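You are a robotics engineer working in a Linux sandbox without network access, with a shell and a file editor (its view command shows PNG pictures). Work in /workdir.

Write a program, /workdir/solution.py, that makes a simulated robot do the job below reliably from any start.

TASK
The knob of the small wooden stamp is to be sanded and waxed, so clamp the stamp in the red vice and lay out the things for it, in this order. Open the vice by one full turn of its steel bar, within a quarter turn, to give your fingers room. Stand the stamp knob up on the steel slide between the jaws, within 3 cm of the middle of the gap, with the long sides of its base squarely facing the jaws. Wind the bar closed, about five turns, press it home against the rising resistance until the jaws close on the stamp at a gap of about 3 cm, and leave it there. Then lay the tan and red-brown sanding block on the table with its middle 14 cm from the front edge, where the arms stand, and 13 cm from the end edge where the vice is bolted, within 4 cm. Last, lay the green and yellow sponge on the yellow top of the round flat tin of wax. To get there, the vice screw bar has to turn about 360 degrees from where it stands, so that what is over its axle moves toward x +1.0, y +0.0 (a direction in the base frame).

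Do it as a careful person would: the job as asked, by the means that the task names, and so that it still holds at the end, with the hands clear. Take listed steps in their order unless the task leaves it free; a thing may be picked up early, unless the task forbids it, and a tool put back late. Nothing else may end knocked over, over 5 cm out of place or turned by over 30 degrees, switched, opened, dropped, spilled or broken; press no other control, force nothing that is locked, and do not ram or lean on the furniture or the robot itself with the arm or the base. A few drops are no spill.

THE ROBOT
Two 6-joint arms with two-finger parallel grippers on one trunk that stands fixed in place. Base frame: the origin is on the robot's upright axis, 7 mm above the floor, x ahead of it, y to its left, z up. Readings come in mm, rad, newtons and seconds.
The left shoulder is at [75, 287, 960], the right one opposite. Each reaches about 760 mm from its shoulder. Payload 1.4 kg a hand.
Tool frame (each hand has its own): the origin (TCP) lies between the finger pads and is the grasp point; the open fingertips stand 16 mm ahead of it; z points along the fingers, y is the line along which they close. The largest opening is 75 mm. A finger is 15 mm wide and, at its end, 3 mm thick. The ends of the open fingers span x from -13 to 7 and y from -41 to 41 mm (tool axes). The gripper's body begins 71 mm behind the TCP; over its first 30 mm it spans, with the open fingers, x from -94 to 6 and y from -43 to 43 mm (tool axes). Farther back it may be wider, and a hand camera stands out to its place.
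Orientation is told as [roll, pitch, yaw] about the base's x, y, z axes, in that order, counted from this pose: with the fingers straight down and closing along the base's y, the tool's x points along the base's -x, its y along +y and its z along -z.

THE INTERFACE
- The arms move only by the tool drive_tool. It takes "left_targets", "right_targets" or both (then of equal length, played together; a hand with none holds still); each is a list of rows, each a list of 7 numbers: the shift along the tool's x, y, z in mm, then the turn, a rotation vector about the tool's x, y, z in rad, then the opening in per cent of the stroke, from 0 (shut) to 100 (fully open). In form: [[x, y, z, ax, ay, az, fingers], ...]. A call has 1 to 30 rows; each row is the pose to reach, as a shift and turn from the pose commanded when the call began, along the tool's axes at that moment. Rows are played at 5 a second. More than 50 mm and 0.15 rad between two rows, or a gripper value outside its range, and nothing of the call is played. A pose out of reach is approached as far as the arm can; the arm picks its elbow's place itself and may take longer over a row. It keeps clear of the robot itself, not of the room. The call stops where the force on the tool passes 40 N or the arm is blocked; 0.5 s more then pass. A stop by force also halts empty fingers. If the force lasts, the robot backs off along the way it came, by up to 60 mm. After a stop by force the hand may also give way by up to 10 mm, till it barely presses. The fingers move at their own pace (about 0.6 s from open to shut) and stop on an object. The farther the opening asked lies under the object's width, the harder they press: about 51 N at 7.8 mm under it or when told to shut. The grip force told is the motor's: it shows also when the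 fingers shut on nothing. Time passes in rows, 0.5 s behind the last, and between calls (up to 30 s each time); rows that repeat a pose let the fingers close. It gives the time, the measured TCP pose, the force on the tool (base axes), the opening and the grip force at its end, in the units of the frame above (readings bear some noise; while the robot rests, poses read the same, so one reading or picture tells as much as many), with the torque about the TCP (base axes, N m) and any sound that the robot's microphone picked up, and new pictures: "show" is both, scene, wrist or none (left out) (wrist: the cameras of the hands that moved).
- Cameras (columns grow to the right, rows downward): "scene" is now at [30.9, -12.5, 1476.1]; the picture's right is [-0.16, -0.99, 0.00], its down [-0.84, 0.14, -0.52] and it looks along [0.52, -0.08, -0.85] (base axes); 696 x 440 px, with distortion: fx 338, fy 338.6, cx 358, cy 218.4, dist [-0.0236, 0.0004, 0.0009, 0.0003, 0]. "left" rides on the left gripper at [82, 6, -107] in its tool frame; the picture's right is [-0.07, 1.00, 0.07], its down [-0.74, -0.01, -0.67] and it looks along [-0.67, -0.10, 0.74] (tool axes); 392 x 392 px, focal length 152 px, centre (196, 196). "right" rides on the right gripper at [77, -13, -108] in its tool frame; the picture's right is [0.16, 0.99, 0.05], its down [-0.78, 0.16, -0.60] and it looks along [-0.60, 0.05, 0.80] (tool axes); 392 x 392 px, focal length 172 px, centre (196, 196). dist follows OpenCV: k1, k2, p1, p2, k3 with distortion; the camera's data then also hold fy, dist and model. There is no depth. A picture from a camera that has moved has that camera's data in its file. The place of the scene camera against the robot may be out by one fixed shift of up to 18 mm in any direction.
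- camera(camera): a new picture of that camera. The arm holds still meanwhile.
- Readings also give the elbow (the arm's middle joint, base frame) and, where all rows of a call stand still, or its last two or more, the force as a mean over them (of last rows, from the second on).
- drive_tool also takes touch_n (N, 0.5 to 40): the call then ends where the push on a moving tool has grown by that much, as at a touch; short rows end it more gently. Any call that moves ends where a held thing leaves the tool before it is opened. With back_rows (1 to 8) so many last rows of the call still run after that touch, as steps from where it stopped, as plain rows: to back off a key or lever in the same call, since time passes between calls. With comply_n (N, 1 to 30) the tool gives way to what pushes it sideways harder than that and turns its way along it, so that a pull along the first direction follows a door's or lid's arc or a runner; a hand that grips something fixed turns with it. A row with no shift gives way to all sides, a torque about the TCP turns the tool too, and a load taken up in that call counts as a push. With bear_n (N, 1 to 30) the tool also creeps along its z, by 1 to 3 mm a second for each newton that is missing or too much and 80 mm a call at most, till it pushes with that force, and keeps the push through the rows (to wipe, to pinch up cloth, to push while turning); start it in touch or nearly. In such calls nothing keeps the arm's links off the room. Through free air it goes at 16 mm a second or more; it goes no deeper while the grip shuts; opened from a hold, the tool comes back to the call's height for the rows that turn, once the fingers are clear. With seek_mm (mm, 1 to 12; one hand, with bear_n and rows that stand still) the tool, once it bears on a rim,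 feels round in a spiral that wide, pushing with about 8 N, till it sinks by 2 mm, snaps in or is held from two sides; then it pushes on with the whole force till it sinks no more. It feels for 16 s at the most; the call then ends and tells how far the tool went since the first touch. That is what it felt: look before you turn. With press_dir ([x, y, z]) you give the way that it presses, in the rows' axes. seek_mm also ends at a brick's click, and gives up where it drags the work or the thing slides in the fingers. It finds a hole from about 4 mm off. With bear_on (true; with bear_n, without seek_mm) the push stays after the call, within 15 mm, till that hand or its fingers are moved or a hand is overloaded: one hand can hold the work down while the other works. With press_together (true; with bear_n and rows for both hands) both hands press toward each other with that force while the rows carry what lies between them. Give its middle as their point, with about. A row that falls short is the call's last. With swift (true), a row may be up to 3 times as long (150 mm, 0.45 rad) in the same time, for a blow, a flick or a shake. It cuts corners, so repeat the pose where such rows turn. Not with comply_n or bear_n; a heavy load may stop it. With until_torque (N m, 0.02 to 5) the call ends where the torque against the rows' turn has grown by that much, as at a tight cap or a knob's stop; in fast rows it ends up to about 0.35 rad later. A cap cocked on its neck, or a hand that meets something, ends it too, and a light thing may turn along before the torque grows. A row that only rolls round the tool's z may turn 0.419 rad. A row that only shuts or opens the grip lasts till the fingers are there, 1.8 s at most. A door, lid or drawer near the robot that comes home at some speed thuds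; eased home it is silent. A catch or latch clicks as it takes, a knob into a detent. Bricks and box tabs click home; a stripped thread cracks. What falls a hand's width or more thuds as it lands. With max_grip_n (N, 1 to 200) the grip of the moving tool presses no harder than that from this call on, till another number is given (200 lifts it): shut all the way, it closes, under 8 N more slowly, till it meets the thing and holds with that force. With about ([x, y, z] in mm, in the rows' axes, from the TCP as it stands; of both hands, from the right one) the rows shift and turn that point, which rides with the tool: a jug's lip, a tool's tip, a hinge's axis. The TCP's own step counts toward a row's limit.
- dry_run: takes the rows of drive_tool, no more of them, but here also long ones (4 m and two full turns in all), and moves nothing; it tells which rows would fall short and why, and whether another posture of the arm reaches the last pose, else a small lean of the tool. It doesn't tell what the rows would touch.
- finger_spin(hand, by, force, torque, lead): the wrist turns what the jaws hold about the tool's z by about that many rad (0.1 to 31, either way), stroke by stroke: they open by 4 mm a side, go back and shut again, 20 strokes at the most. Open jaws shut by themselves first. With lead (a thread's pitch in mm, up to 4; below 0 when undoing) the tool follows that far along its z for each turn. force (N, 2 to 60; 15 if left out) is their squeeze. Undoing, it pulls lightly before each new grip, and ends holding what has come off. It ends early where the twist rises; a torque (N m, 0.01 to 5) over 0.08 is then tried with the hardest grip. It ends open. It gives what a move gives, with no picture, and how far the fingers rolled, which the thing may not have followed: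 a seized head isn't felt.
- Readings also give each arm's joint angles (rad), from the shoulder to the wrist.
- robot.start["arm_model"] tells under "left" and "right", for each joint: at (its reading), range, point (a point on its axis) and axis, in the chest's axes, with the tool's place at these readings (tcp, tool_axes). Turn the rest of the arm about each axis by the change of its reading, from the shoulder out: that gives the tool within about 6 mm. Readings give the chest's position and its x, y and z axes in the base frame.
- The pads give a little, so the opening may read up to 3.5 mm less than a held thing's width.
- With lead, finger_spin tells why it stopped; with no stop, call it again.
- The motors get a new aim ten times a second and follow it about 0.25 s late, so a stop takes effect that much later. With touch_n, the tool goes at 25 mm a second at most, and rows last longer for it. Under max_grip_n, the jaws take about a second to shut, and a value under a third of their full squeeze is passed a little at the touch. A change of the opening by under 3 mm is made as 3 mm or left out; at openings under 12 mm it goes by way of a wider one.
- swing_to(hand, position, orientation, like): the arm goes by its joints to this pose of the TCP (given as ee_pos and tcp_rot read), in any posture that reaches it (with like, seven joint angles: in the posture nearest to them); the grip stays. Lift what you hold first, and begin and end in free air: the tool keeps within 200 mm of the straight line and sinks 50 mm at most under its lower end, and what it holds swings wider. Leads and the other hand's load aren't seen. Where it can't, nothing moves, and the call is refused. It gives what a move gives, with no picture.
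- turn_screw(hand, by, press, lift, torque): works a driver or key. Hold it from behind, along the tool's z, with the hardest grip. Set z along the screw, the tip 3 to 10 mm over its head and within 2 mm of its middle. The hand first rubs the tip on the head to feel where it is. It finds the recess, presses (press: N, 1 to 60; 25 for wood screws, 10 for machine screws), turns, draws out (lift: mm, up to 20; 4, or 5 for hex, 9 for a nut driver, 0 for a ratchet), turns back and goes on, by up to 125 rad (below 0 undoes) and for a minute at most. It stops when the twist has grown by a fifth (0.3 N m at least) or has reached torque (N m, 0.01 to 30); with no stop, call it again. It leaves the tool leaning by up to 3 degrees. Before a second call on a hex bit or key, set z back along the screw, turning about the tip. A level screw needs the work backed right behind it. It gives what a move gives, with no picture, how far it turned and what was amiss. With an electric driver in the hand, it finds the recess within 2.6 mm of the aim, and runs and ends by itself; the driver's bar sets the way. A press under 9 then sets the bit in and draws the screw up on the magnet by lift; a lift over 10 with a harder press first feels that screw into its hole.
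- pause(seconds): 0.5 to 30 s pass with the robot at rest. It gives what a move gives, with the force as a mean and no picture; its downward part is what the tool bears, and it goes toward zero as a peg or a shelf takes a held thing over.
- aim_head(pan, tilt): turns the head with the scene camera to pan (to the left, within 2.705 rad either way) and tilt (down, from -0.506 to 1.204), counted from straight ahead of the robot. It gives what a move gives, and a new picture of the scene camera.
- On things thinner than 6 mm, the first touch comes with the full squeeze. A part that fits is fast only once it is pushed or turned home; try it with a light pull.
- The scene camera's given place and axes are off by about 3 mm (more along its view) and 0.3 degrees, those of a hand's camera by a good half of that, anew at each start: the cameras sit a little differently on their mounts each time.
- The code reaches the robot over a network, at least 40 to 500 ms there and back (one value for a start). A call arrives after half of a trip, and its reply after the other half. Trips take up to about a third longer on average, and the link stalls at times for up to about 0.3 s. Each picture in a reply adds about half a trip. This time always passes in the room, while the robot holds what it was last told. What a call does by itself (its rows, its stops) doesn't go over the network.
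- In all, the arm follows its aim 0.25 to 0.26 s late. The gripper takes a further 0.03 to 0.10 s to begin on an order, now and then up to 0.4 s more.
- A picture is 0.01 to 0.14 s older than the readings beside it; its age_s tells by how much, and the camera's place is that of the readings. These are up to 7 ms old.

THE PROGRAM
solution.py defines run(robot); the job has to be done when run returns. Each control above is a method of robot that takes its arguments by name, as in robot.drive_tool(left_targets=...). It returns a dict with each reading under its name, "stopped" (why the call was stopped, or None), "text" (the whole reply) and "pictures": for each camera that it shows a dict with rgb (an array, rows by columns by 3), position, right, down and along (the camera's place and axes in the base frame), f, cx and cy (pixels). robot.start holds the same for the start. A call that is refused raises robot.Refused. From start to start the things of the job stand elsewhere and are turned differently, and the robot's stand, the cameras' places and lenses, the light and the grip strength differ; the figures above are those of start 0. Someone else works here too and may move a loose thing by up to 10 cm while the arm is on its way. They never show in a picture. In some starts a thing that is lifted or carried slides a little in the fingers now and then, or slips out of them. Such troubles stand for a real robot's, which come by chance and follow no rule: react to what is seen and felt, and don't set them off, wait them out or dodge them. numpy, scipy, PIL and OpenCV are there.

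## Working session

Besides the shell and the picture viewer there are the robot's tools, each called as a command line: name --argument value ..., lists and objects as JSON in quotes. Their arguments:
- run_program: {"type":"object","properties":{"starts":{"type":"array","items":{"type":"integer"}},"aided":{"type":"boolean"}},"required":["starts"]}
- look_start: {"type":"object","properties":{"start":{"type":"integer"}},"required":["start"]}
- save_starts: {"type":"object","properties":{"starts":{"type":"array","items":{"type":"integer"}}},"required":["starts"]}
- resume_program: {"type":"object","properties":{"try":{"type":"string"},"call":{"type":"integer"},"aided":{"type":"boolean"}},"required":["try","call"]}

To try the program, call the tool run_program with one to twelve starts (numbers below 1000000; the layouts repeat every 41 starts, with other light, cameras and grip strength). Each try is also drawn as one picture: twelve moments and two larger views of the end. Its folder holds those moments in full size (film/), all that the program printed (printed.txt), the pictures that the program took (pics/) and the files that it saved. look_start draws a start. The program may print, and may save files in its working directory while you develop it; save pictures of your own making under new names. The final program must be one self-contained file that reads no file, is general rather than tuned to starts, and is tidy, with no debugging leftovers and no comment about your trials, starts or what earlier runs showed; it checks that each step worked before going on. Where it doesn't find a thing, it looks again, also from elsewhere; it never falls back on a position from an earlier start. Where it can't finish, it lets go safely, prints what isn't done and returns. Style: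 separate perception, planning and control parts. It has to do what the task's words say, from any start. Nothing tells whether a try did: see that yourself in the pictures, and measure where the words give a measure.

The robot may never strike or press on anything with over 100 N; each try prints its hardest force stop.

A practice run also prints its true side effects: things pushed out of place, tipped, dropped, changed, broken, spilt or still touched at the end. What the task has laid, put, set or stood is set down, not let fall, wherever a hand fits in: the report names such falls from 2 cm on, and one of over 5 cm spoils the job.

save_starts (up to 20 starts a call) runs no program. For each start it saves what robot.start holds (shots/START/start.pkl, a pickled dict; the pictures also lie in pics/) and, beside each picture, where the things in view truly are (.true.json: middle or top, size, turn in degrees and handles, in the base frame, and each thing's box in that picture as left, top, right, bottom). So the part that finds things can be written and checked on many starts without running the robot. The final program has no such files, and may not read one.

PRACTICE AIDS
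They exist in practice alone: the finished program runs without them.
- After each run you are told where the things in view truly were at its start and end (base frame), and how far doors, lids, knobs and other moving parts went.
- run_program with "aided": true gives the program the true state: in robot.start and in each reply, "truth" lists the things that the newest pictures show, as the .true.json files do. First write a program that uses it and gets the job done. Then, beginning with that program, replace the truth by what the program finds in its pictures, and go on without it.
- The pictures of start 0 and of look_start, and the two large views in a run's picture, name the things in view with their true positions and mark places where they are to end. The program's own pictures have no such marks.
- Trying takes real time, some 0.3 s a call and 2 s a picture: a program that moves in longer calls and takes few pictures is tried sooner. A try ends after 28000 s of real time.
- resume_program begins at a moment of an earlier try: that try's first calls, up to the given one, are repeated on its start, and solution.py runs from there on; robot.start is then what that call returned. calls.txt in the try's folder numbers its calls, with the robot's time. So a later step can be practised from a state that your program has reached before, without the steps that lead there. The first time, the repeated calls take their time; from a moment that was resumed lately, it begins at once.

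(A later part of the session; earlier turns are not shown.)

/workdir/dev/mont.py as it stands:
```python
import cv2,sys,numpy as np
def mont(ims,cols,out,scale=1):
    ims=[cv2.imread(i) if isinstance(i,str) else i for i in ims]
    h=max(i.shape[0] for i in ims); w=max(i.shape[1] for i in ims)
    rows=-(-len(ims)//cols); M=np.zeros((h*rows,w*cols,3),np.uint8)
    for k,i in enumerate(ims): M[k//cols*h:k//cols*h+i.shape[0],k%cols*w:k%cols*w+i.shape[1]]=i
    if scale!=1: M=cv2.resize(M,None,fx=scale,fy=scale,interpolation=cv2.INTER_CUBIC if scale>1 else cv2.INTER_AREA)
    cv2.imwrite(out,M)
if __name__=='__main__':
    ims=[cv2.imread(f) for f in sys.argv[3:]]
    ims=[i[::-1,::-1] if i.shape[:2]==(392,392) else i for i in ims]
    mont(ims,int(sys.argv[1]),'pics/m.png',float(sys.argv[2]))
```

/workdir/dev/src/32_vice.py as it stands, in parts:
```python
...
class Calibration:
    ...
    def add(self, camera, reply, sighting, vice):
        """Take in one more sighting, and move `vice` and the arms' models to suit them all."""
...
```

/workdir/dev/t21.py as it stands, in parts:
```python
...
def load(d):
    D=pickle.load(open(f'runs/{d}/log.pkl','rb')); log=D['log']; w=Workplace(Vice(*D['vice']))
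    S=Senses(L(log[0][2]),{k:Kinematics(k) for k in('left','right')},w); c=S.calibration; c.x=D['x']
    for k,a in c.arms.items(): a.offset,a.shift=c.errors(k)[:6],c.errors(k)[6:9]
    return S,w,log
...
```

```bash
cd /workdir && cat dev/src/54_grasps.py dev/src/70_arm.py dev/src/72_winder.py
```

```text
# ======================================================================================
# Planning: grasping, moving and dragging things
# ======================================================================================

@dataclass
class Grasp:
    """A tool pose in a thing's own frame."""

    p: np.ndarray
    R: np.ndarray
    width: float = 0.0
    cost: float = 0.0

    @classmethod
    def between(cls, thing, p, R, width=0.0, cost=0.0):
        return cls((p - thing.p) @ thing.R, thing.R.T @ R, width, cost)

    def tool(self, thing):
        return thing.p + thing.R @ self.p, thing.R @ self.R

    def carried(self, thing, p, R):
        """The thing, where it is when the tool has this pose."""
        axes = R @ self.R.T
        return replace(thing, p=p - axes @ self.p, R=axes)

    def balls(self, thing):
        """Cover the hand with the thing in it."""
        held = self.carried(thing, np.zeros(3), np.eye(3))
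        corners = np.vstack([part[::1 + len(part) // 16] for part in held.parts()])
        return np.vstack([hand_balls(self.width), np.c_[corners, np.ones(len(corners))]])


def knob_grasps(stamp):
    """Pinches across the stamp's knob, with the fingers side by side at one height."""
    knob = stamp.world(Stamp.KNOB)
    upright = stamp.tilt < 45 * DEG
    headings = np.arange(0, 360, 6) * DEG if upright else heading_of(stamp.R[:, 2]) + np.r_[0, math.pi]
    leans = (0, 15, 30, 42, 52, 60, 66, 72) if upright else range(-60, 61, 10)
    for heading, lean in itertools.product(headings, np.array(leans) * DEG):
        R = tool_axes(heading, lean)
        if R[:, 2] @ stamp.R[:, 2] < 0.2:
            p = knob - R @ [-2, 0, 3 if upright else 8]
            yield Grasp.between(stamp, p, R, stamp.size[1], (abs(lean) / (60 * DEG)) ** 3)


def side_grasps(thing):
    """Pinches across the width of a box-like thing, reaching well down its sides."""
    *middle, half_length, half_width, half_height, yaw = thing.bounds()
    tilts = (0, -10 * DEG, 10 * DEG) if isinstance(thing, Sponge) else (0,)
    for heading, lean, tilt, nearer in itertools.product(
            (yaw, yaw + math.pi), np.arange(-20, 51, 10) * DEG, tilts, (0, 0.25, 0.5)):
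        R = rot(level(heading) * tilt) @ tool_axes(heading, lean)
        tips = box((-13, 7), (-half_width, half_width), (16,)) @ R.T
        p = middle - level(heading) * nearer * half_length - R @ [-3, 0, 6]
        p[2] = middle[2] + half_height - min(2 * half_height - 6, 26) - tips[:, 2].min()
        cost = ((lean - 10 * DEG) / (40 * DEG)) ** 2 + 4 * nearer ** 2 + 4 * abs(tilt)
        yield Grasp.between(thing, p, R, 2 * half_width, cost)


def approach_opening(grasp):
    return min(STROKE, grasp.width + 30)


def release_opening(grasp):
    return min(STROKE, grasp.width + 10)


def effort(arm, p, R, space, balls):
    """How awkward a tool pose is, for reach and for room; infinite if it won't do."""
    q, spare = arm.solve(p, R)
    margin = min((q - arm.LOW).min(), (arm.HIGH - q).min())
    if spare < 7 or margin < 0.06:
        return math.inf
    room = space.hand_room(p, R, balls)
    if room < 2:
        return math.inf
    return (12 / spare) ** 2 + (0.12 / margin) ** 2 + 4 / room + 0.2 * q[4] ** 2 + 0.1 * q[5] ** 2


@dataclass
class Transfer:
    """A way to take a thing to a goal."""

    arm: Kinematics
    grasp: Grasp
    goal: Thing
    cost: float


def plan_release(arm, grasp, goals, space, limit=math.inf):
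    """The best of some (cost, goal) for a thing held by this grasp; None if none will do."""
    best, balls = None, hand_balls(release_opening(grasp))
    for cost, goal in goals:
        if cost < limit:
            cost += effort(arm, *grasp.tool(goal), space, balls)
            if cost < limit:
                best, limit = Transfer(arm, grasp, goal, cost), cost
    return best


def plan_picks(arms, thing, space):
    """All ways to take hold of a thing, as (cost, arm, grasp), the best first."""
    grasps = list(knob_grasps(thing) if isinstance(thing, Stamp) else side_grasps(thing))
    balls = hand_balls(approach_opening(grasps[0]))
    picks = [(grasp.cost + effort(arm, *grasp.tool(thing), space, balls), arm, grasp)
             for arm in arms for grasp in grasps]
    return sorted((pick for pick in picks if pick[0] < math.inf), key=lambda pick: pick[0])


def plan_transfer(arms, thing, goals, space):
    """The best way to take a thing to one of the goals; None if there is none."""
    best, limit = None, math.inf
    for cost, arm, grasp in plan_picks(arms, thing, space):
        found = plan_release(arm, grasp, goals, space, limit - cost)
        if found:
            limit = cost + found.cost
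            best = replace(found, cost=limit)
    return best


def room_for(thing, space):
    """The clearance round a thing, at half its height."""
    *middle, half_length, half_width, _, yaw = thing.bounds()
    grid = box(np.linspace(-1, 1, 7) * half_length, np.linspace(-1, 1, 5) * half_width, (0,))
    return space.distances(middle + grid @ rot(UP * yaw).T).min()


def stamp_goals(stamp, work):
    """Poses in which to let the stamp go on the slide, with their costs.

    The slide travels with the moving jaw, so only a stamp that stands next to this jaw
    is still upright when both meet it. Its knob is held a little off the jaw, to leave
    room for a finger, and toward the arm if reach demands it; let go, it rights itself.
    """
    vice, goals = work.vice, []
    for turn, off_jaw, (lean, nearer) in itertools.product(
            (0, math.pi), (0, 4), ((0, 0), (0, 5), (4, 5), (8, 5))):
        R = vice.axes @ rot([-8 * DEG, -lean * DEG, 0]) @ rot(UP * turn)
        foot = vice.world([-nearer, 16 + off_jaw - vice.gap, vice.SLIDE_TOP + 2 + 0.37 * lean])
        goals.append((0.1 * nearer + 0.3 * lean + off_jaw, replace(stamp, p=foot, R=R)))
    return sorted(goals, key=lambda goal: goal[0])


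def goals_around(thing, spot, misses, space):
    """Poses, turned any way, in which a thing rests on a spot or misses it by little."""
    spots = [spot] + [spot + [x, y, 0] for miss in misses for x, y in ring(miss, 6)]
    goals = []
    for place, turn in itertools.product(spots, np.arange(-180, 180, 15) * DEG):
        goal = thing.resting(place, rot(UP * turn) @ thing.R)
        room = room_for(goal, space)
        if room > 5:
            goals.append((norm(place - spot) / 6 + 0.2 * abs(turn) + 10 / room, goal))
    return sorted(goals, key=lambda goal: goal[0])


def plan_staging(arms, thing, goals, work, space):
    """A transfer to a free place on the table from which a goal is easier to get to."""
    def grid(R):
        spots = [work.spot(u, v) for u in range(80, 330, 40) for v in range(70, 320, 40)]
        poses = [thing.resting(spot, R) for spot in spots]
        poses.sort(key=lambda pose: norm(pose.p - work.spot(140, 130)))
        return [pose for pose in poses if room_for(pose, space) > 0.45 * min(thing.size[1:])]

    for yaw in np.arange(0, 180, 30) * DEG:
        for pose in grid(work.vice.axes @ rot(UP * yaw))[:3]:
            both_ways = [(0, pose), (0, replace(pose, R=rot(UP * math.pi) @ pose.R))]
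            transfer = plan_transfer(arms, thing, both_ways, space)
            if transfer and plan_transfer(arms, pose, goals, space):
                return transfer
    top_in_front = rot(UP * (work.vice.yaw + math.pi - heading_of(thing.R[:, 2]))) @ thing.R
    return plan_transfer(arms, thing, list(enumerate(grid(top_in_front))), space)


def plan_drag(arms, thing, work, space):
    """A way to slide a flat thing, under the fingertips, to where it can be grasped.

    Returns the arm, its postures along the way and the thing at the end, or None.
    """
    *middle, half_length, _, half_height, yaw = thing.bounds()
    balls = hand_balls(0)

    def touching(arm, tip, heading):
        for lean in np.arange(35, 73, 1.5) * DEG:
            R = tool_axes(heading, lean, math.pi / 2)
            q = arm.reach(tip - R @ FINGERTIP, R, 12, 0.15)
            if q is not None:
                return q if space.arm_room(arm, q, balls) > 5 else None
        return None

    options = itertools.product(arms, range(40, 281, 40), np.arange(-60, 61, 20) * DEG,
                                np.arange(-60, 61, 20) * DEG)
    options = sorted(options, key=lambda o: o[1] / 80 + abs(o[2]) + 1.5 * abs(o[3]))
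    for least_room, worst_pick in ((min(10, room_for(thing, space) - 2), 3), (-25, math.inf)):
        for arm, distance, bearing, twist in options:
            out = heading_of(middle - arm.mount)
            tip = middle + half_height * UP - level(yaw) * math.cos(yaw - out) * half_length * 0.6
            way = []
            for t in np.linspace(0, 1, int(distance / 20 + abs(twist) * 3) + 1):
                at, turn = tip - t * distance * level(out + bearing), rot(UP * t * twist)
                way.append((at, out + t * twist,
                            replace(thing, p=at + turn @ (thing.p - tip), R=turn @ thing.R)))
            end = way[-1][2]
            if (work.edge_distance(end.middle) < 80 or touching(arm, tip, out) is None
                    or any(room_for(pose, space) < least_room for *_, pose in way)):
                continue
            picks = plan_picks(arms, end, space)
            if picks and picks[0][0] < worst_pick:
                postures = [touching(arm, at, heading) for at, heading, _ in way]
                if all(q is not None for q in postures):
                    return arm, postures, end
    return None
# ======================================================================================
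# Control: one arm
# ======================================================================================

class Link:
    """The robot, and the newest of all that it has replied."""

    def __init__(self, robot):
        self.robot, self.reply = robot, robot.start

    def call(self, control, **arguments):
        self.reply = {**self.reply, **getattr(self.robot, control)(**arguments)}
        return self.reply


class Arm:
    """Drives a soft arm: keeps track of what it was told, and corrects by what it reads."""

    STIFFNESS = np.array([80, 80, 80, 10, 10, 10]) * 1e3    # N mm / rad

    def __init__(self, link, side):
        self.link, self.side = link, side
        self.model, self.motors = Kinematics(side), Kinematics(side)
        self.opening = STROKE
        self.adopt_reading()

    @property
    def q(self):
        return self.model.angles(self.link.reply)

    @property
    def pose(self):
        return self.model.pose(self.q)

    @property
    def width(self):
        return self.link.reply[self.side + "_gripper_width"]

    def adopt_reading(self):
        self.aim, self.told = self.q, read_pose(self.link.reply, self.side)

    def resync(self):
        """In free air, command the pose that is believed to be commanded."""
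        p, R = self.told
        turn = Rotation.from_matrix(R @ FINGERS_DOWN).as_euler("xyz")
        try:
            self.link.call("swing_to", hand=self.side, position=p.tolist(),
                           orientation=turn.tolist(),
                           like=list(self.link.reply[self.side + "_joint angles"]))
        except self.link.robot.Refused:
            self.adopt_reading()

    def play(self, postures, step=35.0, **options):
        """Pass through postures, `step` mm a row. False if the robot stopped short."""
        path, last = [], self.aim
        for q in postures:
            q = np.clip(q, self.model.LOW + 0.01, self.model.HIGH - 0.01)
            fine = [self.motors.pose(x) for x in np.linspace(last, q, 6)]
            rows = 5 * max(max(norm(b[0] - a[0]) / step, norm(rotvec(a[1].T @ b[1])) / 0.125)
                           for a, b in zip(fine, fine[1:]))
            path += list(np.linspace(last, q, int(rows) + 2)[1:])
            last = q
        for i in range(0, len(path), 30):
            p0, R0 = self.told
            poses = [self.motors.pose(q) for q in path[i:i + 30]]
            rows = [np.r_[(p - p0) @ R0, rotvec(R0.T @ R), 100 * self.opening / STROKE].tolist()
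                    for p, R in poses]
            reply = self.link.call("drive_tool", **{self.side + "_targets": rows}, **options)
            if reply["stopped"] or "as far as the arm can" in reply["text"]:
                self.adopt_reading()
                return False
            self.aim, self.told = path[i:i + 30][-1], poses[-1]
        return True

    def grip(self, opening, force=200.0):
        self.opening = float(np.clip(opening, 0, STROKE))
        self.play([self.aim] * 5, max_grip_n=force)

    def travel(self, goal, space, balls=None, step=35.0):
        balls = hand_balls(self.opening) if balls is None else balls
        return self.play(plan_route(self.model, self.aim, goal, space, balls), step)

    def nudge(self, goal, step=12.0):
        """Aim past a near posture by as much as the arm now trails its aim."""
        return self.play([goal + np.clip(self.aim - self.q, -0.04, 0.04)], step)

    def settle(self, goal, tolerance=2.0, tries=4):
        """Come to a near posture by short nudges. Returns how far the tool is left from it."""
        p = self.model.pose(goal)[0]
        for q in np.linspace(self.q, goal, int(norm(self.pose[0] - p) / 20) + 2)[1:-1]:
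            self.nudge(q)
        for _ in range(tries):
            if norm(self.pose[0] - p) < tolerance and np.abs(goal - self.q)[3:].max() < 0.025:
                break
            self.nudge(goal)
        return norm(self.pose[0] - p)

    def give(self, q):
        """How far each joint yields to a newton at the fingertips, along each axis."""
        def tip(x):
            p, R = self.model.pose(x)
            return p + R @ FINGERTIP

        levers = np.array([(tip(q + d) - tip(q)) * 1e4 for d in np.eye(6) * 1e-4])
        return levers / self.STIFFNESS[:, None]

    def push(self):
        """The force of the fingertips, reckoned from how far the arm trails its aim."""
        return np.linalg.lstsq(self.give(self.q), self.aim - self.q, rcond=None)[0]

    def bear(self, postures, force):
        """Pass through postures in which the fingertips touch, pushing with a force."""
        return self.play([q + self.give(q) @ force for q in postures], step=10)
# ======================================================================================
# Control: winding the vice
# ======================================================================================

class Winder:
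    """Turns the bar stroke by stroke, and checks each stroke with the hand's camera."""

    OPEN, CLOSE = 1, -1
    PRESS, JAM = 5.0, 12.0      # N over the running force: on the stamp, and elsewhere

    def __init__(self, arm, senses, work):
        self.arm, self.senses, self.work, self.vice = arm, senses, work, work.vice
        self.crank = Crank(arm.model, work.vice)
        self.forces = [3.0] * 5

    def wind(self, sense, turn):
        """Turn the bar by an angle, or until it resists. Returns how far it went."""
        arm, crank = self.arm, self.crank
        arm.grip(0)
        start = crank.posture(crank.stroke(sense, turn)[1], crank.CLEAR)
        arm.travel(shifted(arm.model, start, 50 * UP - 20 * self.vice.axes[:, 1]),
                   obstacles(self.work))
        arm.play([start])
        turned, misses = 0.0, 0
        while turn - turned > 20 * DEG:
            went, resisted = self.stroke(sense, turn - turned)
            turned += went
            if resisted:
                break
            misses += went < 10 * DEG
            if misses > 4:
                raise Failure("the bar doesn't follow the fingers")
        return turned

    def stroke(self, sense, turn):
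        """One stroke. Returns how far the bar went, and whether it ended by resisting."""
        arm, crank, vice = self.arm, self.crank, self.vice
        spoke, first, last = crank.stroke(sense, turn)
        arc = np.linspace(crank.place(arm.q)[0], first, 5)[1:]
        arm.play([crank.posture(angle, crank.CLEAR) for angle in arc])
        arm.settle(crank.posture(first, crank.CLEAR), 4)
        arm.nudge(crank.posture(first, crank.DEPTH), step=15)
        near_stamp = sense == self.CLOSE and vice.gap < Stamp.NOMINAL[1] + 1
        angle, resisted = self.push_round(sense, last, self.PRESS if near_stamp else self.JAM)
        behind = angle - sense * 14 * DEG
        arm.play([crank.posture(behind, depth) for depth in (crank.DEPTH, crank.CLEAR)], step=20)
        went = self.see_turn(sense, max(0.0, sense * (angle - spoke) + crank.TRAIL))
        vice.bar += sense * went
        vice.gap += sense * went * vice.PITCH / (2 * math.pi)
        return went, resisted

    def push_round(self, sense, last, limit):
        """Follow the circle up to an angle. Returns the angle reached, and if the bar resisted."""
        arm, crank = self.arm, self.crank
        for _ in range(45):
            angle = crank.place(arm.q)[0]
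            self.forces.append(arm.push() @ self.vice.spoke(angle + sense * math.pi / 2))
            extra = self.forces[-2:] - np.median(self.forces)
            left = sense * (last - angle)
            if extra.min() > limit:
                return angle, True
            if left < 5 * DEG:
                break
            ahead = angle + sense * min(left, (18 if extra[-1] < 3 else 9) * DEG)
            if not arm.play([crank.posture(ahead, crank.DEPTH) + arm.aim - arm.q], step=12):
                break
        return crank.place(arm.q)[0], False

    def see_turn(self, sense, expected):
        """How far the bar is seen to have turned; the fingers' way settles the half turns."""
        gap = self.vice.gap + sense * expected * self.vice.PITCH / (2 * math.pi)
        views = []
        for camera in (self.arm.side, "scene"):
            views.append(self.senses.look(camera))
            angle, clarity = find_bar(views, replace(self.vice, gap=gap))
            short = wrap(expected - sense * (angle - self.vice.bar) - 80 * DEG, math.pi) + 80 * DEG
            if abs(short) < 10 * DEG:
                return expected - short
        return expected - short if clarity > 1.3 and short < expected + 10 * DEG else expected
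```

```bash
cd /workdir && cat dev/src/74_mover.py dev/src/80_job.py dev/dbg.py
```

```text
# ======================================================================================
# Control: moving the loose things
# ======================================================================================

class Mover:
    """Takes, carries, sets down and drags things. Each method tells whether it got through."""

    SQUEEZE = {Stamp: 35.0, Block: 30.0, Sponge: 5.0}     # N
    OVERRUN = {Stamp: 18, Block: 18, Sponge: 5}     # how far past its goal it may be lowered

    def __init__(self, arms, senses, work):
        self.arms, self.senses, self.work = arms, senses, work
        self.held = None        # arm, grasp, and the thing as it lay

    def close_in(self, arm, thing, touch):
        """Come to hover over a thing, placing it by the hand's camera on the way.

        `touch(thing)` gives the posture in which the hand is to meet it. Returns the thing
        as last seen, or None if it isn't where it was.
        """
        q = touch(thing)
        vantage = shifted(arm.model, q, 45 * UP - 50 * arm.model.pose(q)[1][:, 2])
        arm.travel(vantage, obstacles(self.work))
        thing = self.senses.confirm(self.senses.look(arm.side), thing, rise=3)
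        if thing is None:
            return None
        arm.settle(shifted(arm.model, touch(thing), 40 * UP), 3)
        return self.senses.confirm(self.senses.look(arm.side), thing, rise=2)

    def withdraw(self, arm, height=50):
        arm.settle(shifted(arm.model, arm.q, height * UP), 10, 2)

    def take(self, transfer, thing):
        arm, grasp, kind = self.arms[transfer.arm.side], transfer.grasp, type(thing)

        def touch(seen):
            return arm.model.solve(*grasp.tool(seen))[0]

        arm.grip(approach_opening(grasp))
        thing = self.close_in(arm, thing, touch)
        if thing is None:
            return False
        self.work.things[kind] = thing
        arm.settle(shifted(arm.model, touch(thing), 32 * UP), 1.2, 5)
        if arm.settle(touch(thing)) < 7:
            self.held = arm, Grasp.between(thing, *arm.pose, grasp.width), thing
            arm.grip(0, self.SQUEEZE[kind])
            if self.holding():
                arm.play([shifted(arm.model, arm.q, 45 * UP)], step=10)
                return self.holding()
            arm.grip(approach_opening(grasp))
        self.withdraw(arm)
        return False

    def holding(self):
        arm, grasp, _ = self.held
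        if arm.width < 0.3 * grasp.width:
            self.held = None
        return self.held is not None

    def check_hold(self):
        """See how the held thing sits in the fingers."""
        if not self.holding():
            return False
        arm, grasp, thing = self.held
        view = self.senses.look(arm.side)
        seen = self.senses.see_held(view, grasp.carried(thing, *arm.pose), arm.pose)
        if seen:
            self.held = arm, Grasp.between(seen, *arm.pose, grasp.width), thing
        return True

    def posture_for(self, goal, shift=(0, 0, 0)):
        arm, grasp, _ = self.held
        return shifted(arm.model, arm.model.solve(*grasp.tool(goal))[0], np.array(shift))

    def carry(self, goal, shift):
        """Bring the held thing to hover that far from a goal."""
        arm, grasp, thing = self.held
        q = self.posture_for(goal, shift)
        arm.travel(q, obstacles(self.work, type(thing)), grasp.balls(thing), step=22)
        if self.holding():
            arm.settle(q, 5, 2)
        return self.held is not None and self.check_hold()

    def set_down(self, goal, way):
        """Lead the held thing along a way of shifts from its goal, down to touch, and let go."""
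        arm, grasp, thing = self.held
        for shift in way:
            arm.settle(self.posture_for(goal, shift), 1.5 if shift is way[-1] else 5)
        if not self.holding():
            return False
        lead, level_z = arm.aim - arm.q, grasp.tool(goal)[0][2]
        for height in np.arange(way[-1][2] - 6, -self.OVERRUN[type(thing)], -4):
            before = arm.pose[0][2]
            arm.play([self.posture_for(goal, height * UP) + lead], step=8)
            above = arm.pose[0][2] - level_z
            if height < 0 and above - height > 5 and before - arm.pose[0][2] < 1.5:
                break
        arm.play([(arm.aim + arm.q + lead) / 2])
        arm.grip(release_opening(grasp))
        self.work.things[type(thing)] = grasp.carried(thing, *arm.pose)
        self.held = None
        self.withdraw(arm)
        return True

    def drag(self, model, postures, end, thing):
        """Slide a thing along under the shut fingers."""
        arm = self.arms[model.side]
        arm.grip(0)

        def over(seen, q):
            p, R = model.pose(q)
            top = (0, 0, thing.NOMINAL[2])
            return model.solve(p + seen.world(top) - thing.world(top), R)[0]

        seen = self.close_in(arm, thing, lambda seen: over(seen, postures[0]))
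        if seen is None:
            return False
        postures = [over(seen, q) for q in postures]
        arm.settle(shifted(model, postures[0], 12 * UP), 3)
        arm.bear(postures[:1], -3 * UP)
        arm.bear(postures[1:], 1.5 * unit(end.p - thing.p) - 3 * UP)
        arm.play([arm.q])
        self.work.things[type(thing)] = replace(end, size=seen.size)
        self.withdraw(arm)
        return True
# ======================================================================================
# The job
# ======================================================================================

class Job:
    BLOCK_SPOT = (140, 130)     # from the table's front edge and from its end edge

    def __init__(self, robot):
        self.link, self.work = Link(robot), Workplace()
        self.arms = {side: Arm(self.link, side) for side in ("right", "left")}
        self.models = [arm.model for arm in self.arms.values()]
        self.senses = Senses(self.link, {model.side: model for model in self.models}, self.work)
        self.mover = Mover(self.arms, self.senses, self.work)
        self.winder = None
        self.heading = robot.start["head pan, tilt"][0]

    def park(self, but=None):
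        for arm in self.arms.values():
            rest = rest_posture(arm.model, self.heading)
            if arm is not but and np.abs(arm.aim - rest).max() > 0.3:
                arm.travel(rest, obstacles(self.work))
                arm.resync()

    def overview(self):
        self.park()
        return self.senses.look_toward(self.work.vice.world([-130, 150, 0]))

    def table_views(self):
        """Views of the table, one after the other, from ever other places."""
        yield self.overview()
        yield self.senses.look_toward(self.work.spot(250, 400))
        for arm in self.arms.values():
            for q in plan_table_views(arm.model, self.work, obstacles(self.work)):
                arm.travel(q, obstacles(self.work))
                yield self.senses.look(arm.side)
            self.park()

    def vice_views(self, arm, count):
        for q in plan_vice_views(arm.model, self.work.vice, obstacles(self.work), count):
            arm.travel(q, obstacles(self.work))
            yield self.senses.look(arm.side)

    def survey(self, view):
        """Enter all that a view shows on the table. Returns the kinds of thing seen."""
        seen = []
        for kind in (Tin, Sponge, Block, Stamp):
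            known = self.work.things.get(kind)
            if known and known.p[2] > self.work.vice.table_z + 15 and known.tilt < 0.5:
                continue
            thing = self.senses.find(view, kind)
            if thing:
                self.work.things[kind] = thing
                seen.append(kind)
        return seen

    def locate(self, kind):
        self.work.things.pop(kind, None)
        for view in self.table_views():
            thing = self.senses.find(view, kind)
            if thing:
                self.work.things[kind] = thing
                return thing
        raise Failure(f"the {kind.NAME} isn't to be seen")

    def get_ready(self):
        """Clear the view, find the vice and all else, and calibrate the arms."""
        work, senses = self.work, self.senses
        for arm in self.arms.values():
            arm.resync()
            lift = max(10, 1000 - arm.pose[0][2]) * UP
            arm.play([shifted(arm.model, arm.aim, lift), rest_posture(arm.model, self.heading)])
            arm.grip(0)
        for pan in (0, -0.5, 0.5, -1.0, 1.0):
            ahead = senses.eye + 450 * level(self.heading + pan) - 650 * UP
            work.vice = find_vice(senses.look_toward(ahead))
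            if work.vice:
                break
        else:
            raise Failure("the vice isn't to be seen")
        self.heading = heading_of(work.vice.world([-130, 150, 0]))
        view = self.overview()
        senses.calibrate("scene", view)
        for target in ([-130, 150, 0], [-300, 50, 0], [-300, 300, 0]):
            view = senses.look_toward(work.vice.world(target))
            work.corner = find_table_corner(view, work.vice)
            if work.corner is not None:
                break
        else:
            raise Failure("the table's edges aren't to be seen")
        for kind in (Tin, Sponge, Block, Stamp):
            thing = senses.find(view, kind)
            if thing:
                work.things[kind] = thing
        work.clutter = find_clutter(view, work, senses.solids())
        views, gaps = [], []
        for side, arm in self.arms.items():
            sightings = []
            for view in self.vice_views(arm, 5):
                sightings.append(senses.calibrate(side, view))
                views.append((side, self.link.reply))
            self.park()
            gaps += [sighting.gap for sighting in sightings if sighting]
            if sum(map(bool, sightings)) < 2:
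                raise Failure(f"the {side} hand's camera doesn't see the vice")
        work.vice.gap = float(np.median(gaps))
        work.vice.bar, _ = find_bar([senses.develop(*view) for view in views], work.vice)
        self.survey(self.overview())
        self.winder = Winder(self.arms["right"], senses, work)

    def open_vice(self):
        turned = self.winder.wind(Winder.OPEN, 2 * math.pi)
        if abs(turned - 2 * math.pi) > 45 * DEG:
            raise Failure(f"the bar went {turned / DEG:.0f} degrees instead of a full turn")

    def bring(self, kind, goals, deliver):
        """Take a thing and `deliver` it to one of `goals(thing)`, until that tells it's there.

        A thing that can't be grasped where it lies is dragged nearer first, and one that
        can't be delivered in any grasp is first put down in a better place.
        """
        mover = self.mover
        for _ in range(10):
            thing = self.locate(kind)
            space = obstacles(self.work, kind)
            options = goals(thing)
            transfer = plan_transfer(self.models, thing, options, space)
            if transfer:
                if mover.take(transfer, thing) and deliver(transfer.goal):
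                    return
                continue
            transfer = plan_staging(self.models, thing, options, self.work, space)
            if transfer:
                if mover.take(transfer, thing):
                    self.lay_down(transfer.goal)
                continue
            drag = plan_drag(self.models, thing, self.work, space)
            if drag is None:
                raise Failure(f"the {kind.NAME} lies out of the hands' reach")
            mover.drag(*drag, thing)
        raise Failure(f"the {kind.NAME} doesn't get to its place")

    def lay_down(self, goal):
        return self.mover.carry(goal, 35 * UP) and self.mover.set_down(goal, [12 * UP])

    def stand_stamp(self):
        vice, mover = self.work.vice, self.mover

        def deliver(goal):
            mid_gap = vice.axes[:, 1] * vice.scale * (-vice.gap / 2 - 3 - vice.local(goal.p)[1])
            return (mover.carry(goal, mid_gap + 85 * UP)
                    and mover.set_down(goal, [mid_gap + 22 * UP, 10 * UP]) and self.stamp_stands())

        self.bring(Stamp, lambda stamp: stamp_goals(stamp, self.work), deliver)

    def stamp_stands(self):
        """Look in between the jaws: does the stamp stand there, upright and square?"""
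        vice, stamp = self.work.vice, self.work.things[Stamp]
        stamp = replace(stamp, p=vice.world([*vice.local(stamp.p)[:2], vice.SLIDE_TOP]),
                        R=rot(UP * stamp.yaw))
        for model, q in plan_gap_views(self.models, vice, obstacles(self.work)):
            arm = self.arms[model.side]
            self.park(but=arm)
            arm.grip(0)
            arm.travel(q, obstacles(self.work))
            view = self.senses.look(arm.side)
            sighting = sight_vice(view, vice, blockers=stamp.parts())
            seen = self.senses.confirm(view, stamp, rise=2, tilt=0.08)
            if seen:
                self.work.things[Stamp] = seen
                return True
        return True

    def close_vice(self):
        vice = self.work.vice
        before = vice.gap
        self.winder.wind(Winder.CLOSE, 2 * math.pi * (vice.gap - 23) / vice.PITCH)
        if not 24 < vice.gap < 34:
            raise Failure(f"the jaws stopped {vice.gap * vice.scale:.0f} mm apart")
        self.work.things[Stamp].p += vice.axes[:, 1] * (before - vice.gap) * vice.scale
        self.stamp_stands()

    def lay_block(self):
        spot = self.work.spot(*self.BLOCK_SPOT)

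        def goals(block):
            return goals_around(block, spot, (10, 20), obstacles(self.work, Block))

        def deliver(goal):
            return self.lay_down(goal) and norm((self.locate(Block).middle - spot)[:2]) < 27

        self.bring(Block, goals, deliver)

    def lay_sponge(self):
        def goals(sponge):
            tin = self.locate(Tin)
            return goals_around(sponge, tin.p + tin.size[2] * UP, (), obstacles(self.work, Sponge))

        self.bring(Sponge, goals, self.lay_down)
        self.overview()

    def stand_clear(self):
        self.park()


def run(robot):
    job = Job(robot)
    steps = [("finding the work", job.get_ready), ("opening the vice", job.open_vice),
             ("standing the stamp in the vice", job.stand_stamp),
             ("closing the vice", job.close_vice), ("laying out the sanding block", job.lay_block),
             ("laying the sponge on the tin", job.lay_sponge)]
    try:
        while steps:
            steps[0][1]()
            steps.pop(0)
        print("The job is done.")
    except (Failure, robot.Refused) as trouble:
        print(f"Stopped: {trouble}. Not done: {', '.join(name for name, _ in steps)}.")
    job.stand_clear()
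import pickle,time
np.set_printoptions(suppress=True,precision=1,linewidth=200)
LOG=[]; G={'T':{},'n':0}
NAMES={Stamp:'grade stamp',Block:'sanding block',Sponge:'scouring sponge',Scourer:'scouring sponge',Tin:'tin of table wax'}
def P(*a): print('#%d'%G['n'],*a)
def after(C,name):
    def deco(h):
        f=getattr(C,name) if C else globals()[name]
        def w(*a,**k):
            r=f(*a,**k)
            try: h(r,*a,**k)
            except Exception as e: print('DBGERR',name,repr(e))
            return r
        if C: setattr(C,name,w)
        else: globals()[name]=w
    return deco
@after(Link,'call')
def _(r,s,c,**k):
    G['n']+=1; G['T'].update({x['name']:x for x in r.get('truth',[])})
    if c=='drive_tool' and (r['stopped'] or 'as far as the arm can' in r['text']): P('STOP',r['stopped'],[l[:150] for l in r['text'].split('\n') if 'as far as' in l])
    snd=[l for l in r['text'].split('\n') if 'sound' in l or 'heard' in l]
    if snd: P(snd)
def tv(t):
    if t is None: return None
    v=G['job'].work.vice; T=G['T'].get(NAMES[type(t)]) if 'truth' in G['job'].link.reply else None
    o='%s y%.0f t%.0f'%(v.local(t.p).round().astype(int),wrap(t.yaw-v.yaw,np.pi)/DEG,t.tilt/DEG)
    if T: o+=' err%s'%(t.middle-T['centre']).round().astype(int)+(' %.0f t%.0f'%(wrap(t.yaw/DEG-T['yaw'],180),T['tilt']) if 'yaw' in T else '')
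    return o
@after(None,'fit_thing')
def _(r,*a,**k): G['q']='q%.2f m%d'%(r[1].quality,r[1].matched)
@after(Senses,'develop')
def _(r,s,cam,rep):
    w=s.work; rep={**rep,'pictures':{cam:rep['pictures'][cam]}}
    LOG.append((G['n'],cam,rep,w.vice and dict(vars(w.vice)),{k.__name__:copy.deepcopy(vars(t)) for k,t in w.things.items()}))
@after(Senses,'find')
def _(r,s,v,K):
    if G['job'].winder or not r: P('find',K.NAME,tv(r))
@after(Senses,'confirm')
def _(r,s,v,t,*a,**k): P(' conf',t.NAME,G['q'],tv(r))
@after(Senses,'see_held')
def _(r,s,v,t,tool): P(' held',G['q'],tv(r),r and ((r.middle-t.middle)@tool[1],rotvec(r.R@t.R.T)@tool[1]/DEG))
@after(None,'find_bar')
def _(r,*a): G['bar']=r
@after(Winder,'see_turn')
def _(r,s,sense,e):
    now=G['T'].get('vice screw bar',{}).get('now'); n=G.get('nf',0); G['nf']=len(s.forces)
    print('[%.0f%+.0f c%.1f F%.0f%s]'%(r/DEG,(e-r)/DEG,G['bar'][1],max(s.forces[n:]),'' if now is None else ' %.0f%+.0f'%(now,wrap((s.vice.bar+sense*r)/DEG-now,180))),end='')
@after(Winder,'wind')
def _(r,s,*a): print(); P('wound %.0f gap %.1f'%(r/DEG,s.vice.gap),'Fmed %.1f'%np.median(s.forces),np.array(s.forces[-6:]))
@after(Mover,'take')
def _(r,s,tr,t): P('TAKE',t.NAME,tr.arm.side,'cost %.1f'%tr.cost,r,'width',s.arms[tr.arm.side].width,'of %.0f'%tr.grasp.width)
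@after(Mover,'set_down')
def _(r,s,g,w): P('SET',g.NAME,r,tv(s.work.things[type(g)]),'off',s.work.things[type(g)].p-g.p)
@after(Mover,'drag')
def _(r,s,m,p,e,t): P('DRAG',m.side,r,'%.0f mm %.0f'%(norm(e.p-t.p),wrap(e.yaw-t.yaw)/DEG),tv(e))
@after(Arm,'settle')
def _(r,s,g,tol=2,n=4):
    if r>tol+1.5: P(' settle %.1f/%.1f'%(r,tol),s.pose[0]-s.model.pose(g)[0])
@after(Job,'__init__')
def _(r,s,robot): G['job']=s
@after(Job,'get_ready')
def _(r,s):
    v=s.work.vice; T=G['T'].get('vice screw bar'); P('ready n%d scale %.3f gap %.1f bar %.0f'%(len(s.senses.calibration.records),v.scale,v.gap,v.bar/DEG),s.work.corner,T and v.hub-T['centre'])
@after(None,'sight_vice')
def _(r,*a,**k):
    if k.get('blockers'): P(' sight',r and '%.1f+-%.1f q%.2f'%(r.gap,r.gap_error,r.quality),'tracked %.1f'%a[1].gap)
@after(Matcher,'match')
def _(r,s,t,reach=0):
    if not reach: G['q']+=' w%.2f'%r[0]
TR=open('trace.txt','w')
import sys
@after(Arm,'play')
def _(r,s,ps,step=35,**k):
    f=sys._getframe(2); who=[]
    while f and len(who)<3:
        if f.f_code.co_name!='w': who.append(f.f_code.co_name)
        f=f.f_back
    v=G['job'].work.vice
    if v: print('#%d'%G['n'],s.side[0],'<'.join(who),(s.pose[0]-v.origin)@v.axes,'aim',(s.model.pose(s.aim)[0]-s.pose[0])@v.axes,'dq',((s.aim-s.q)*1000).round().astype(int),'w',s.width,'F',s.push()@v.axes,'sp %.0f'%s.model.solve(*s.pose)[1],file=TR,flush=True)
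_run=run
def run(robot):
    try: _run(robot)
    finally:
        j=G['job']; P('cpu %.0f'%time.process_time()); pickle.dump(dict(log=LOG,x=j.senses.calibration.x,corner=j.work.corner,clutter=j.work.clutter),open('log.pkl','wb'))
```

```bash
cd /workdir && ls runs | tail -8 && grep -h "STOP" runs/016*/printed.txt | cut -c1-400 | head -20; python3 - <<'P'
import pickle,glob
for f in sorted(glob.glob('runs/016*/log.pkl')):
    L=pickle.load(open(f,'rb'))['log']
    ks=set()
    for n,cam,rep,v,t in L:
        for k in rep:
            if 'reach' in k or 'row' in k or 'far' in k: ks.add((k,str(rep[k])))
    print(f,ks)
print(L[5][2].keys()); print(L[5][2]['text'])
P
```

```text
015_start0
015_start36
016_start11
016_start19
016_start28
016_start36
016_start39
016_start4
#500 STOP stopped in row 6 (left hand): the held thing left the tool; the commanded pose is now the measured one []
#50 STOP stopped in row 2 (right hand): the arm was blocked (hand on something outside); the commanded pose is now the measured one []
[142-7 c1.0 F3 3528+14]#60 STOP None ["right hand out of reach, approached as far as the arm can: row 2 (row 2: the arm would meet the robot's body; short by 10.0 mm and 0.035 rad)"]
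#86 STOP None ['right hand out of reach, approached as far as the arm can: row 7 (row 7: joint 4 at its end (1 is at the shoulder); short by 11.0 mm and 0.035 rad)']
runs/016_start11/log.pkl set()
runs/016_start19/log.pkl {('stopped in row 6 (left hand)', 'the held thing left the tool; the commanded pose is now the measured one')}
runs/016_start28/log.pkl set()
runs/016_start36/log.pkl set()
runs/016_start39/log.pkl {('stops so far', '1'), ('stopped in row 2 (right hand)', 'the arm was blocked (hand on something outside); the commanded pose is now the measured one')}
runs/016_start4/log.pkl {('right hand out of reach, approached as far as the arm can', "row 2 (row 2: the arm would meet the robot's body; short by 10.0 mm and 0.035 rad)")}
dict_keys(['stopped', 'text', 'clock', 'left_ee_pos', 'left_tcp_rot', 'left_wrist_force', 'left_torque', 'left_gripper_width', 'left_gripper_force', 'left_joint angles', 'left_elbow', 'right_ee_pos', 'right_tcp_rot', 'right_wrist_force', 'right_torque', 'right_gripper_width', 'right_gripper_force', 'right_joint angles', 'right_elbow', 'chest position', 'chest axes', 'head pan, tilt', 'truth', 'pictures', 'arm_model', "right joints allow a turn about the tool's z of", 'left_mean force', 'right_mean force', "left joints allow a turn about the tool's z of", 'taken'])
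taken
```

```bash
cd /workdir && cat runs/016_start4/printed.txt | cut -c1-600; cat dev/lg.py; cat dev/t20.py
```

```text
#36 ready n11 scale 0.954 gap 56.5 bar -20 [-372.   -8.] [2.3 3.9 5.5]
[142-7 c1.0 F3 3528+14]#60 STOP None ["right hand out of reach, approached as far as the arm can: row 2 (row 2: the arm would meet the robot's body; short by 10.0 mm and 0.035 rad)"]
[0+0 c1.5 F6 3582-40]#71  settle 45.3/4.0 [ 1.4 45.3  1.3]
[148+16 c1.6 F16 3700-10]
#85 wound 290 gap 61.3 Fmed 2.6 [-1.4  2.7 10.1 14.1 15.5 16.4]
Stopped: the bar went 290 degrees instead of a full turn. Not done: opening the vice, standing the stamp in the vice, closing the vice, laying out the sanding block, laying the sponge on the tin.
#86 STOP None ['right hand out of reach, approached as far as the arm can: row 7 (row 7: joint 4 at its end (1 is at the shoulder); short by 11.0 mm and 0.035 rad)']
#87 cpu 18
from t13 import *
import sol,pickle,sys,glob
from mont import mont
from t21 import L,draw,Q
class Log:
    def __init__(s,d):
        s.D=D=pickle.load(open(glob.glob(f'runs/{d}/log.pkl')[0],'rb')); s.log=D['log']; s.w=Workplace(None,D['corner'],{},D['clutter'])
        s.S=Senses(L(s.log[0][2]),{k:Kinematics(k) for k in('left','right')},s.w); c=s.S.calibration; c.x=D['x']
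        for k,a in c.arms.items(): a.offset,a.shift=c.errors(k)[:6],c.errors(k)[6:9]
        for e in s.log[2:14]: s.at(e[0])
    def at(s,n):
        n,cam,r,v,th=[e for e in s.log if e[0]<=n][-1]; s.w.vice=Vice(**v); s.w.things={getattr(sol,k):getattr(sol,k)(**t) for k,t in th.items()}
        s.r=r; s.cam=cam; s.T={x['name']:x for x in r.get('truth',[])}
        return s.S.develop(cam,r)
    def tool(s): A=s.S.calibration.arms[s.cam]; return A.pose(A.angles(s.r))
def crop(v,ts,txt='',h=32,z=5,at=None):
    x,y=v.project(ts[0].middle if at is None else at).round().astype(int); im=cv2.warpAffine(v.rgb[...,::-1].astype(np.uint8),np.float32([[z,0,z*(h-x)],[0,z,z*(h-y)]]),(int(2*h*z),)*2,flags=cv2.INTER_CUBIC)
    im=(255*(im/255)**.75).astype(np.uint8)
    for t,c in zip(ts,((255,255,0),(255,0,255),(0,255,0))):
        for P in (t.parts() if t else []): cv2.polylines(im,[cv2.convexHull(((v.project(P)-[x-h,y-h])*z*8).astype(np.int32))],True,c,1,cv2.LINE_AA,3)
    if v.size[0]==v.size[1]: im=np.ascontiguousarray(im[::-1,::-1])
    cv2.putText(im,txt,(2,12),0,.45,(255,255,255)); return im
if __name__=='__main__':
    ims=[]
    for a in sys.argv[2:]:
        if '_' in a: g=Log(a); print([(e[0],e[1][0]) for e in g.log if e[0]>40]) if len(sys.argv)==3 else 0
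        else: v=g.at(int(a)); ims.append(draw(v,[],a)); 
    if ims: mont([i[24:416,152:544] if i.shape[1]>400 else i for i in ims],min(len(ims),4),'pics/m.png',float(sys.argv[1]))
from t13 import *
import sys
np.set_printoptions(precision=0)
def work_of(s):
    vice,th=world(s); w=Workplace(vice,np.array([-372.,-8]),th); return w
arms=[Kinematics('left'),Kinematics('right')]
def solve(w,K,goals):
    th=w.things[K]; sp=obstacles(w,K); o=''; t0=time.time()
    for i in range(4):
        G=goals(th,sp); t=plan_transfer(arms,th,G,sp)
        if t: o+='%s%.1f'%(t.arm.side[0].upper(),t.cost); w.things[K]=t.goal; break
        if plan_picks(arms,th,sp):
            t=plan_staging(arms,th,G,w,sp)
            if not t: o+='NOSTAGE'; break
            o+='stage(%s) '%t.arm.side[0]; th=t.goal
        else:
            d=plan_drag(arms,th,w,sp)
            if not d: o+='NODRAG'; break
            o+='drag(%s %.0f %.0f) '%(d[0].side[0],norm(d[2].p-th.p),wrap(d[2].yaw-th.yaw)/DEG); th=d[2]
    dt=time.time()-t0
    return o+(' %.0fs'%dt if dt>2 else '')
if __name__=='__main__':
  rng=np.random.default_rng(int(sys.argv[1]))
  for s in range(41):
    w=work_of(s); o=[]
    if Tin not in w.things: continue
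    for K,g in ((Stamp,lambda t,sp:stamp_goals(t,w)),(Block,lambda t,sp:goals_around(t,w.spot(140,130),(12,24),sp)),(Sponge,lambda t,sp:goals_around(t,w.things[Tin].world([0,0,24]),(),sp))):
        if int(sys.argv[1]):
            for k in range(100):
                t=w.things[K]; R=rot(UP*rng.uniform(-.5,.5))@t.R
                if K is Stamp and len(sys.argv)>2: R=rot(UP*rng.uniform(-3.2,3.2))@K.TOPPLED[rng.integers(2)]
                t=t.resting(t.p+level(rng.uniform(0,7))*rng.uniform(50,100),R)
                if room_for(t,obstacles(w,K))>10 and w.edge_distance(t.p)>40: w.things[K]=t; break
        o.append(solve(w,K,g))
    print(s,' | '.join(o))
```

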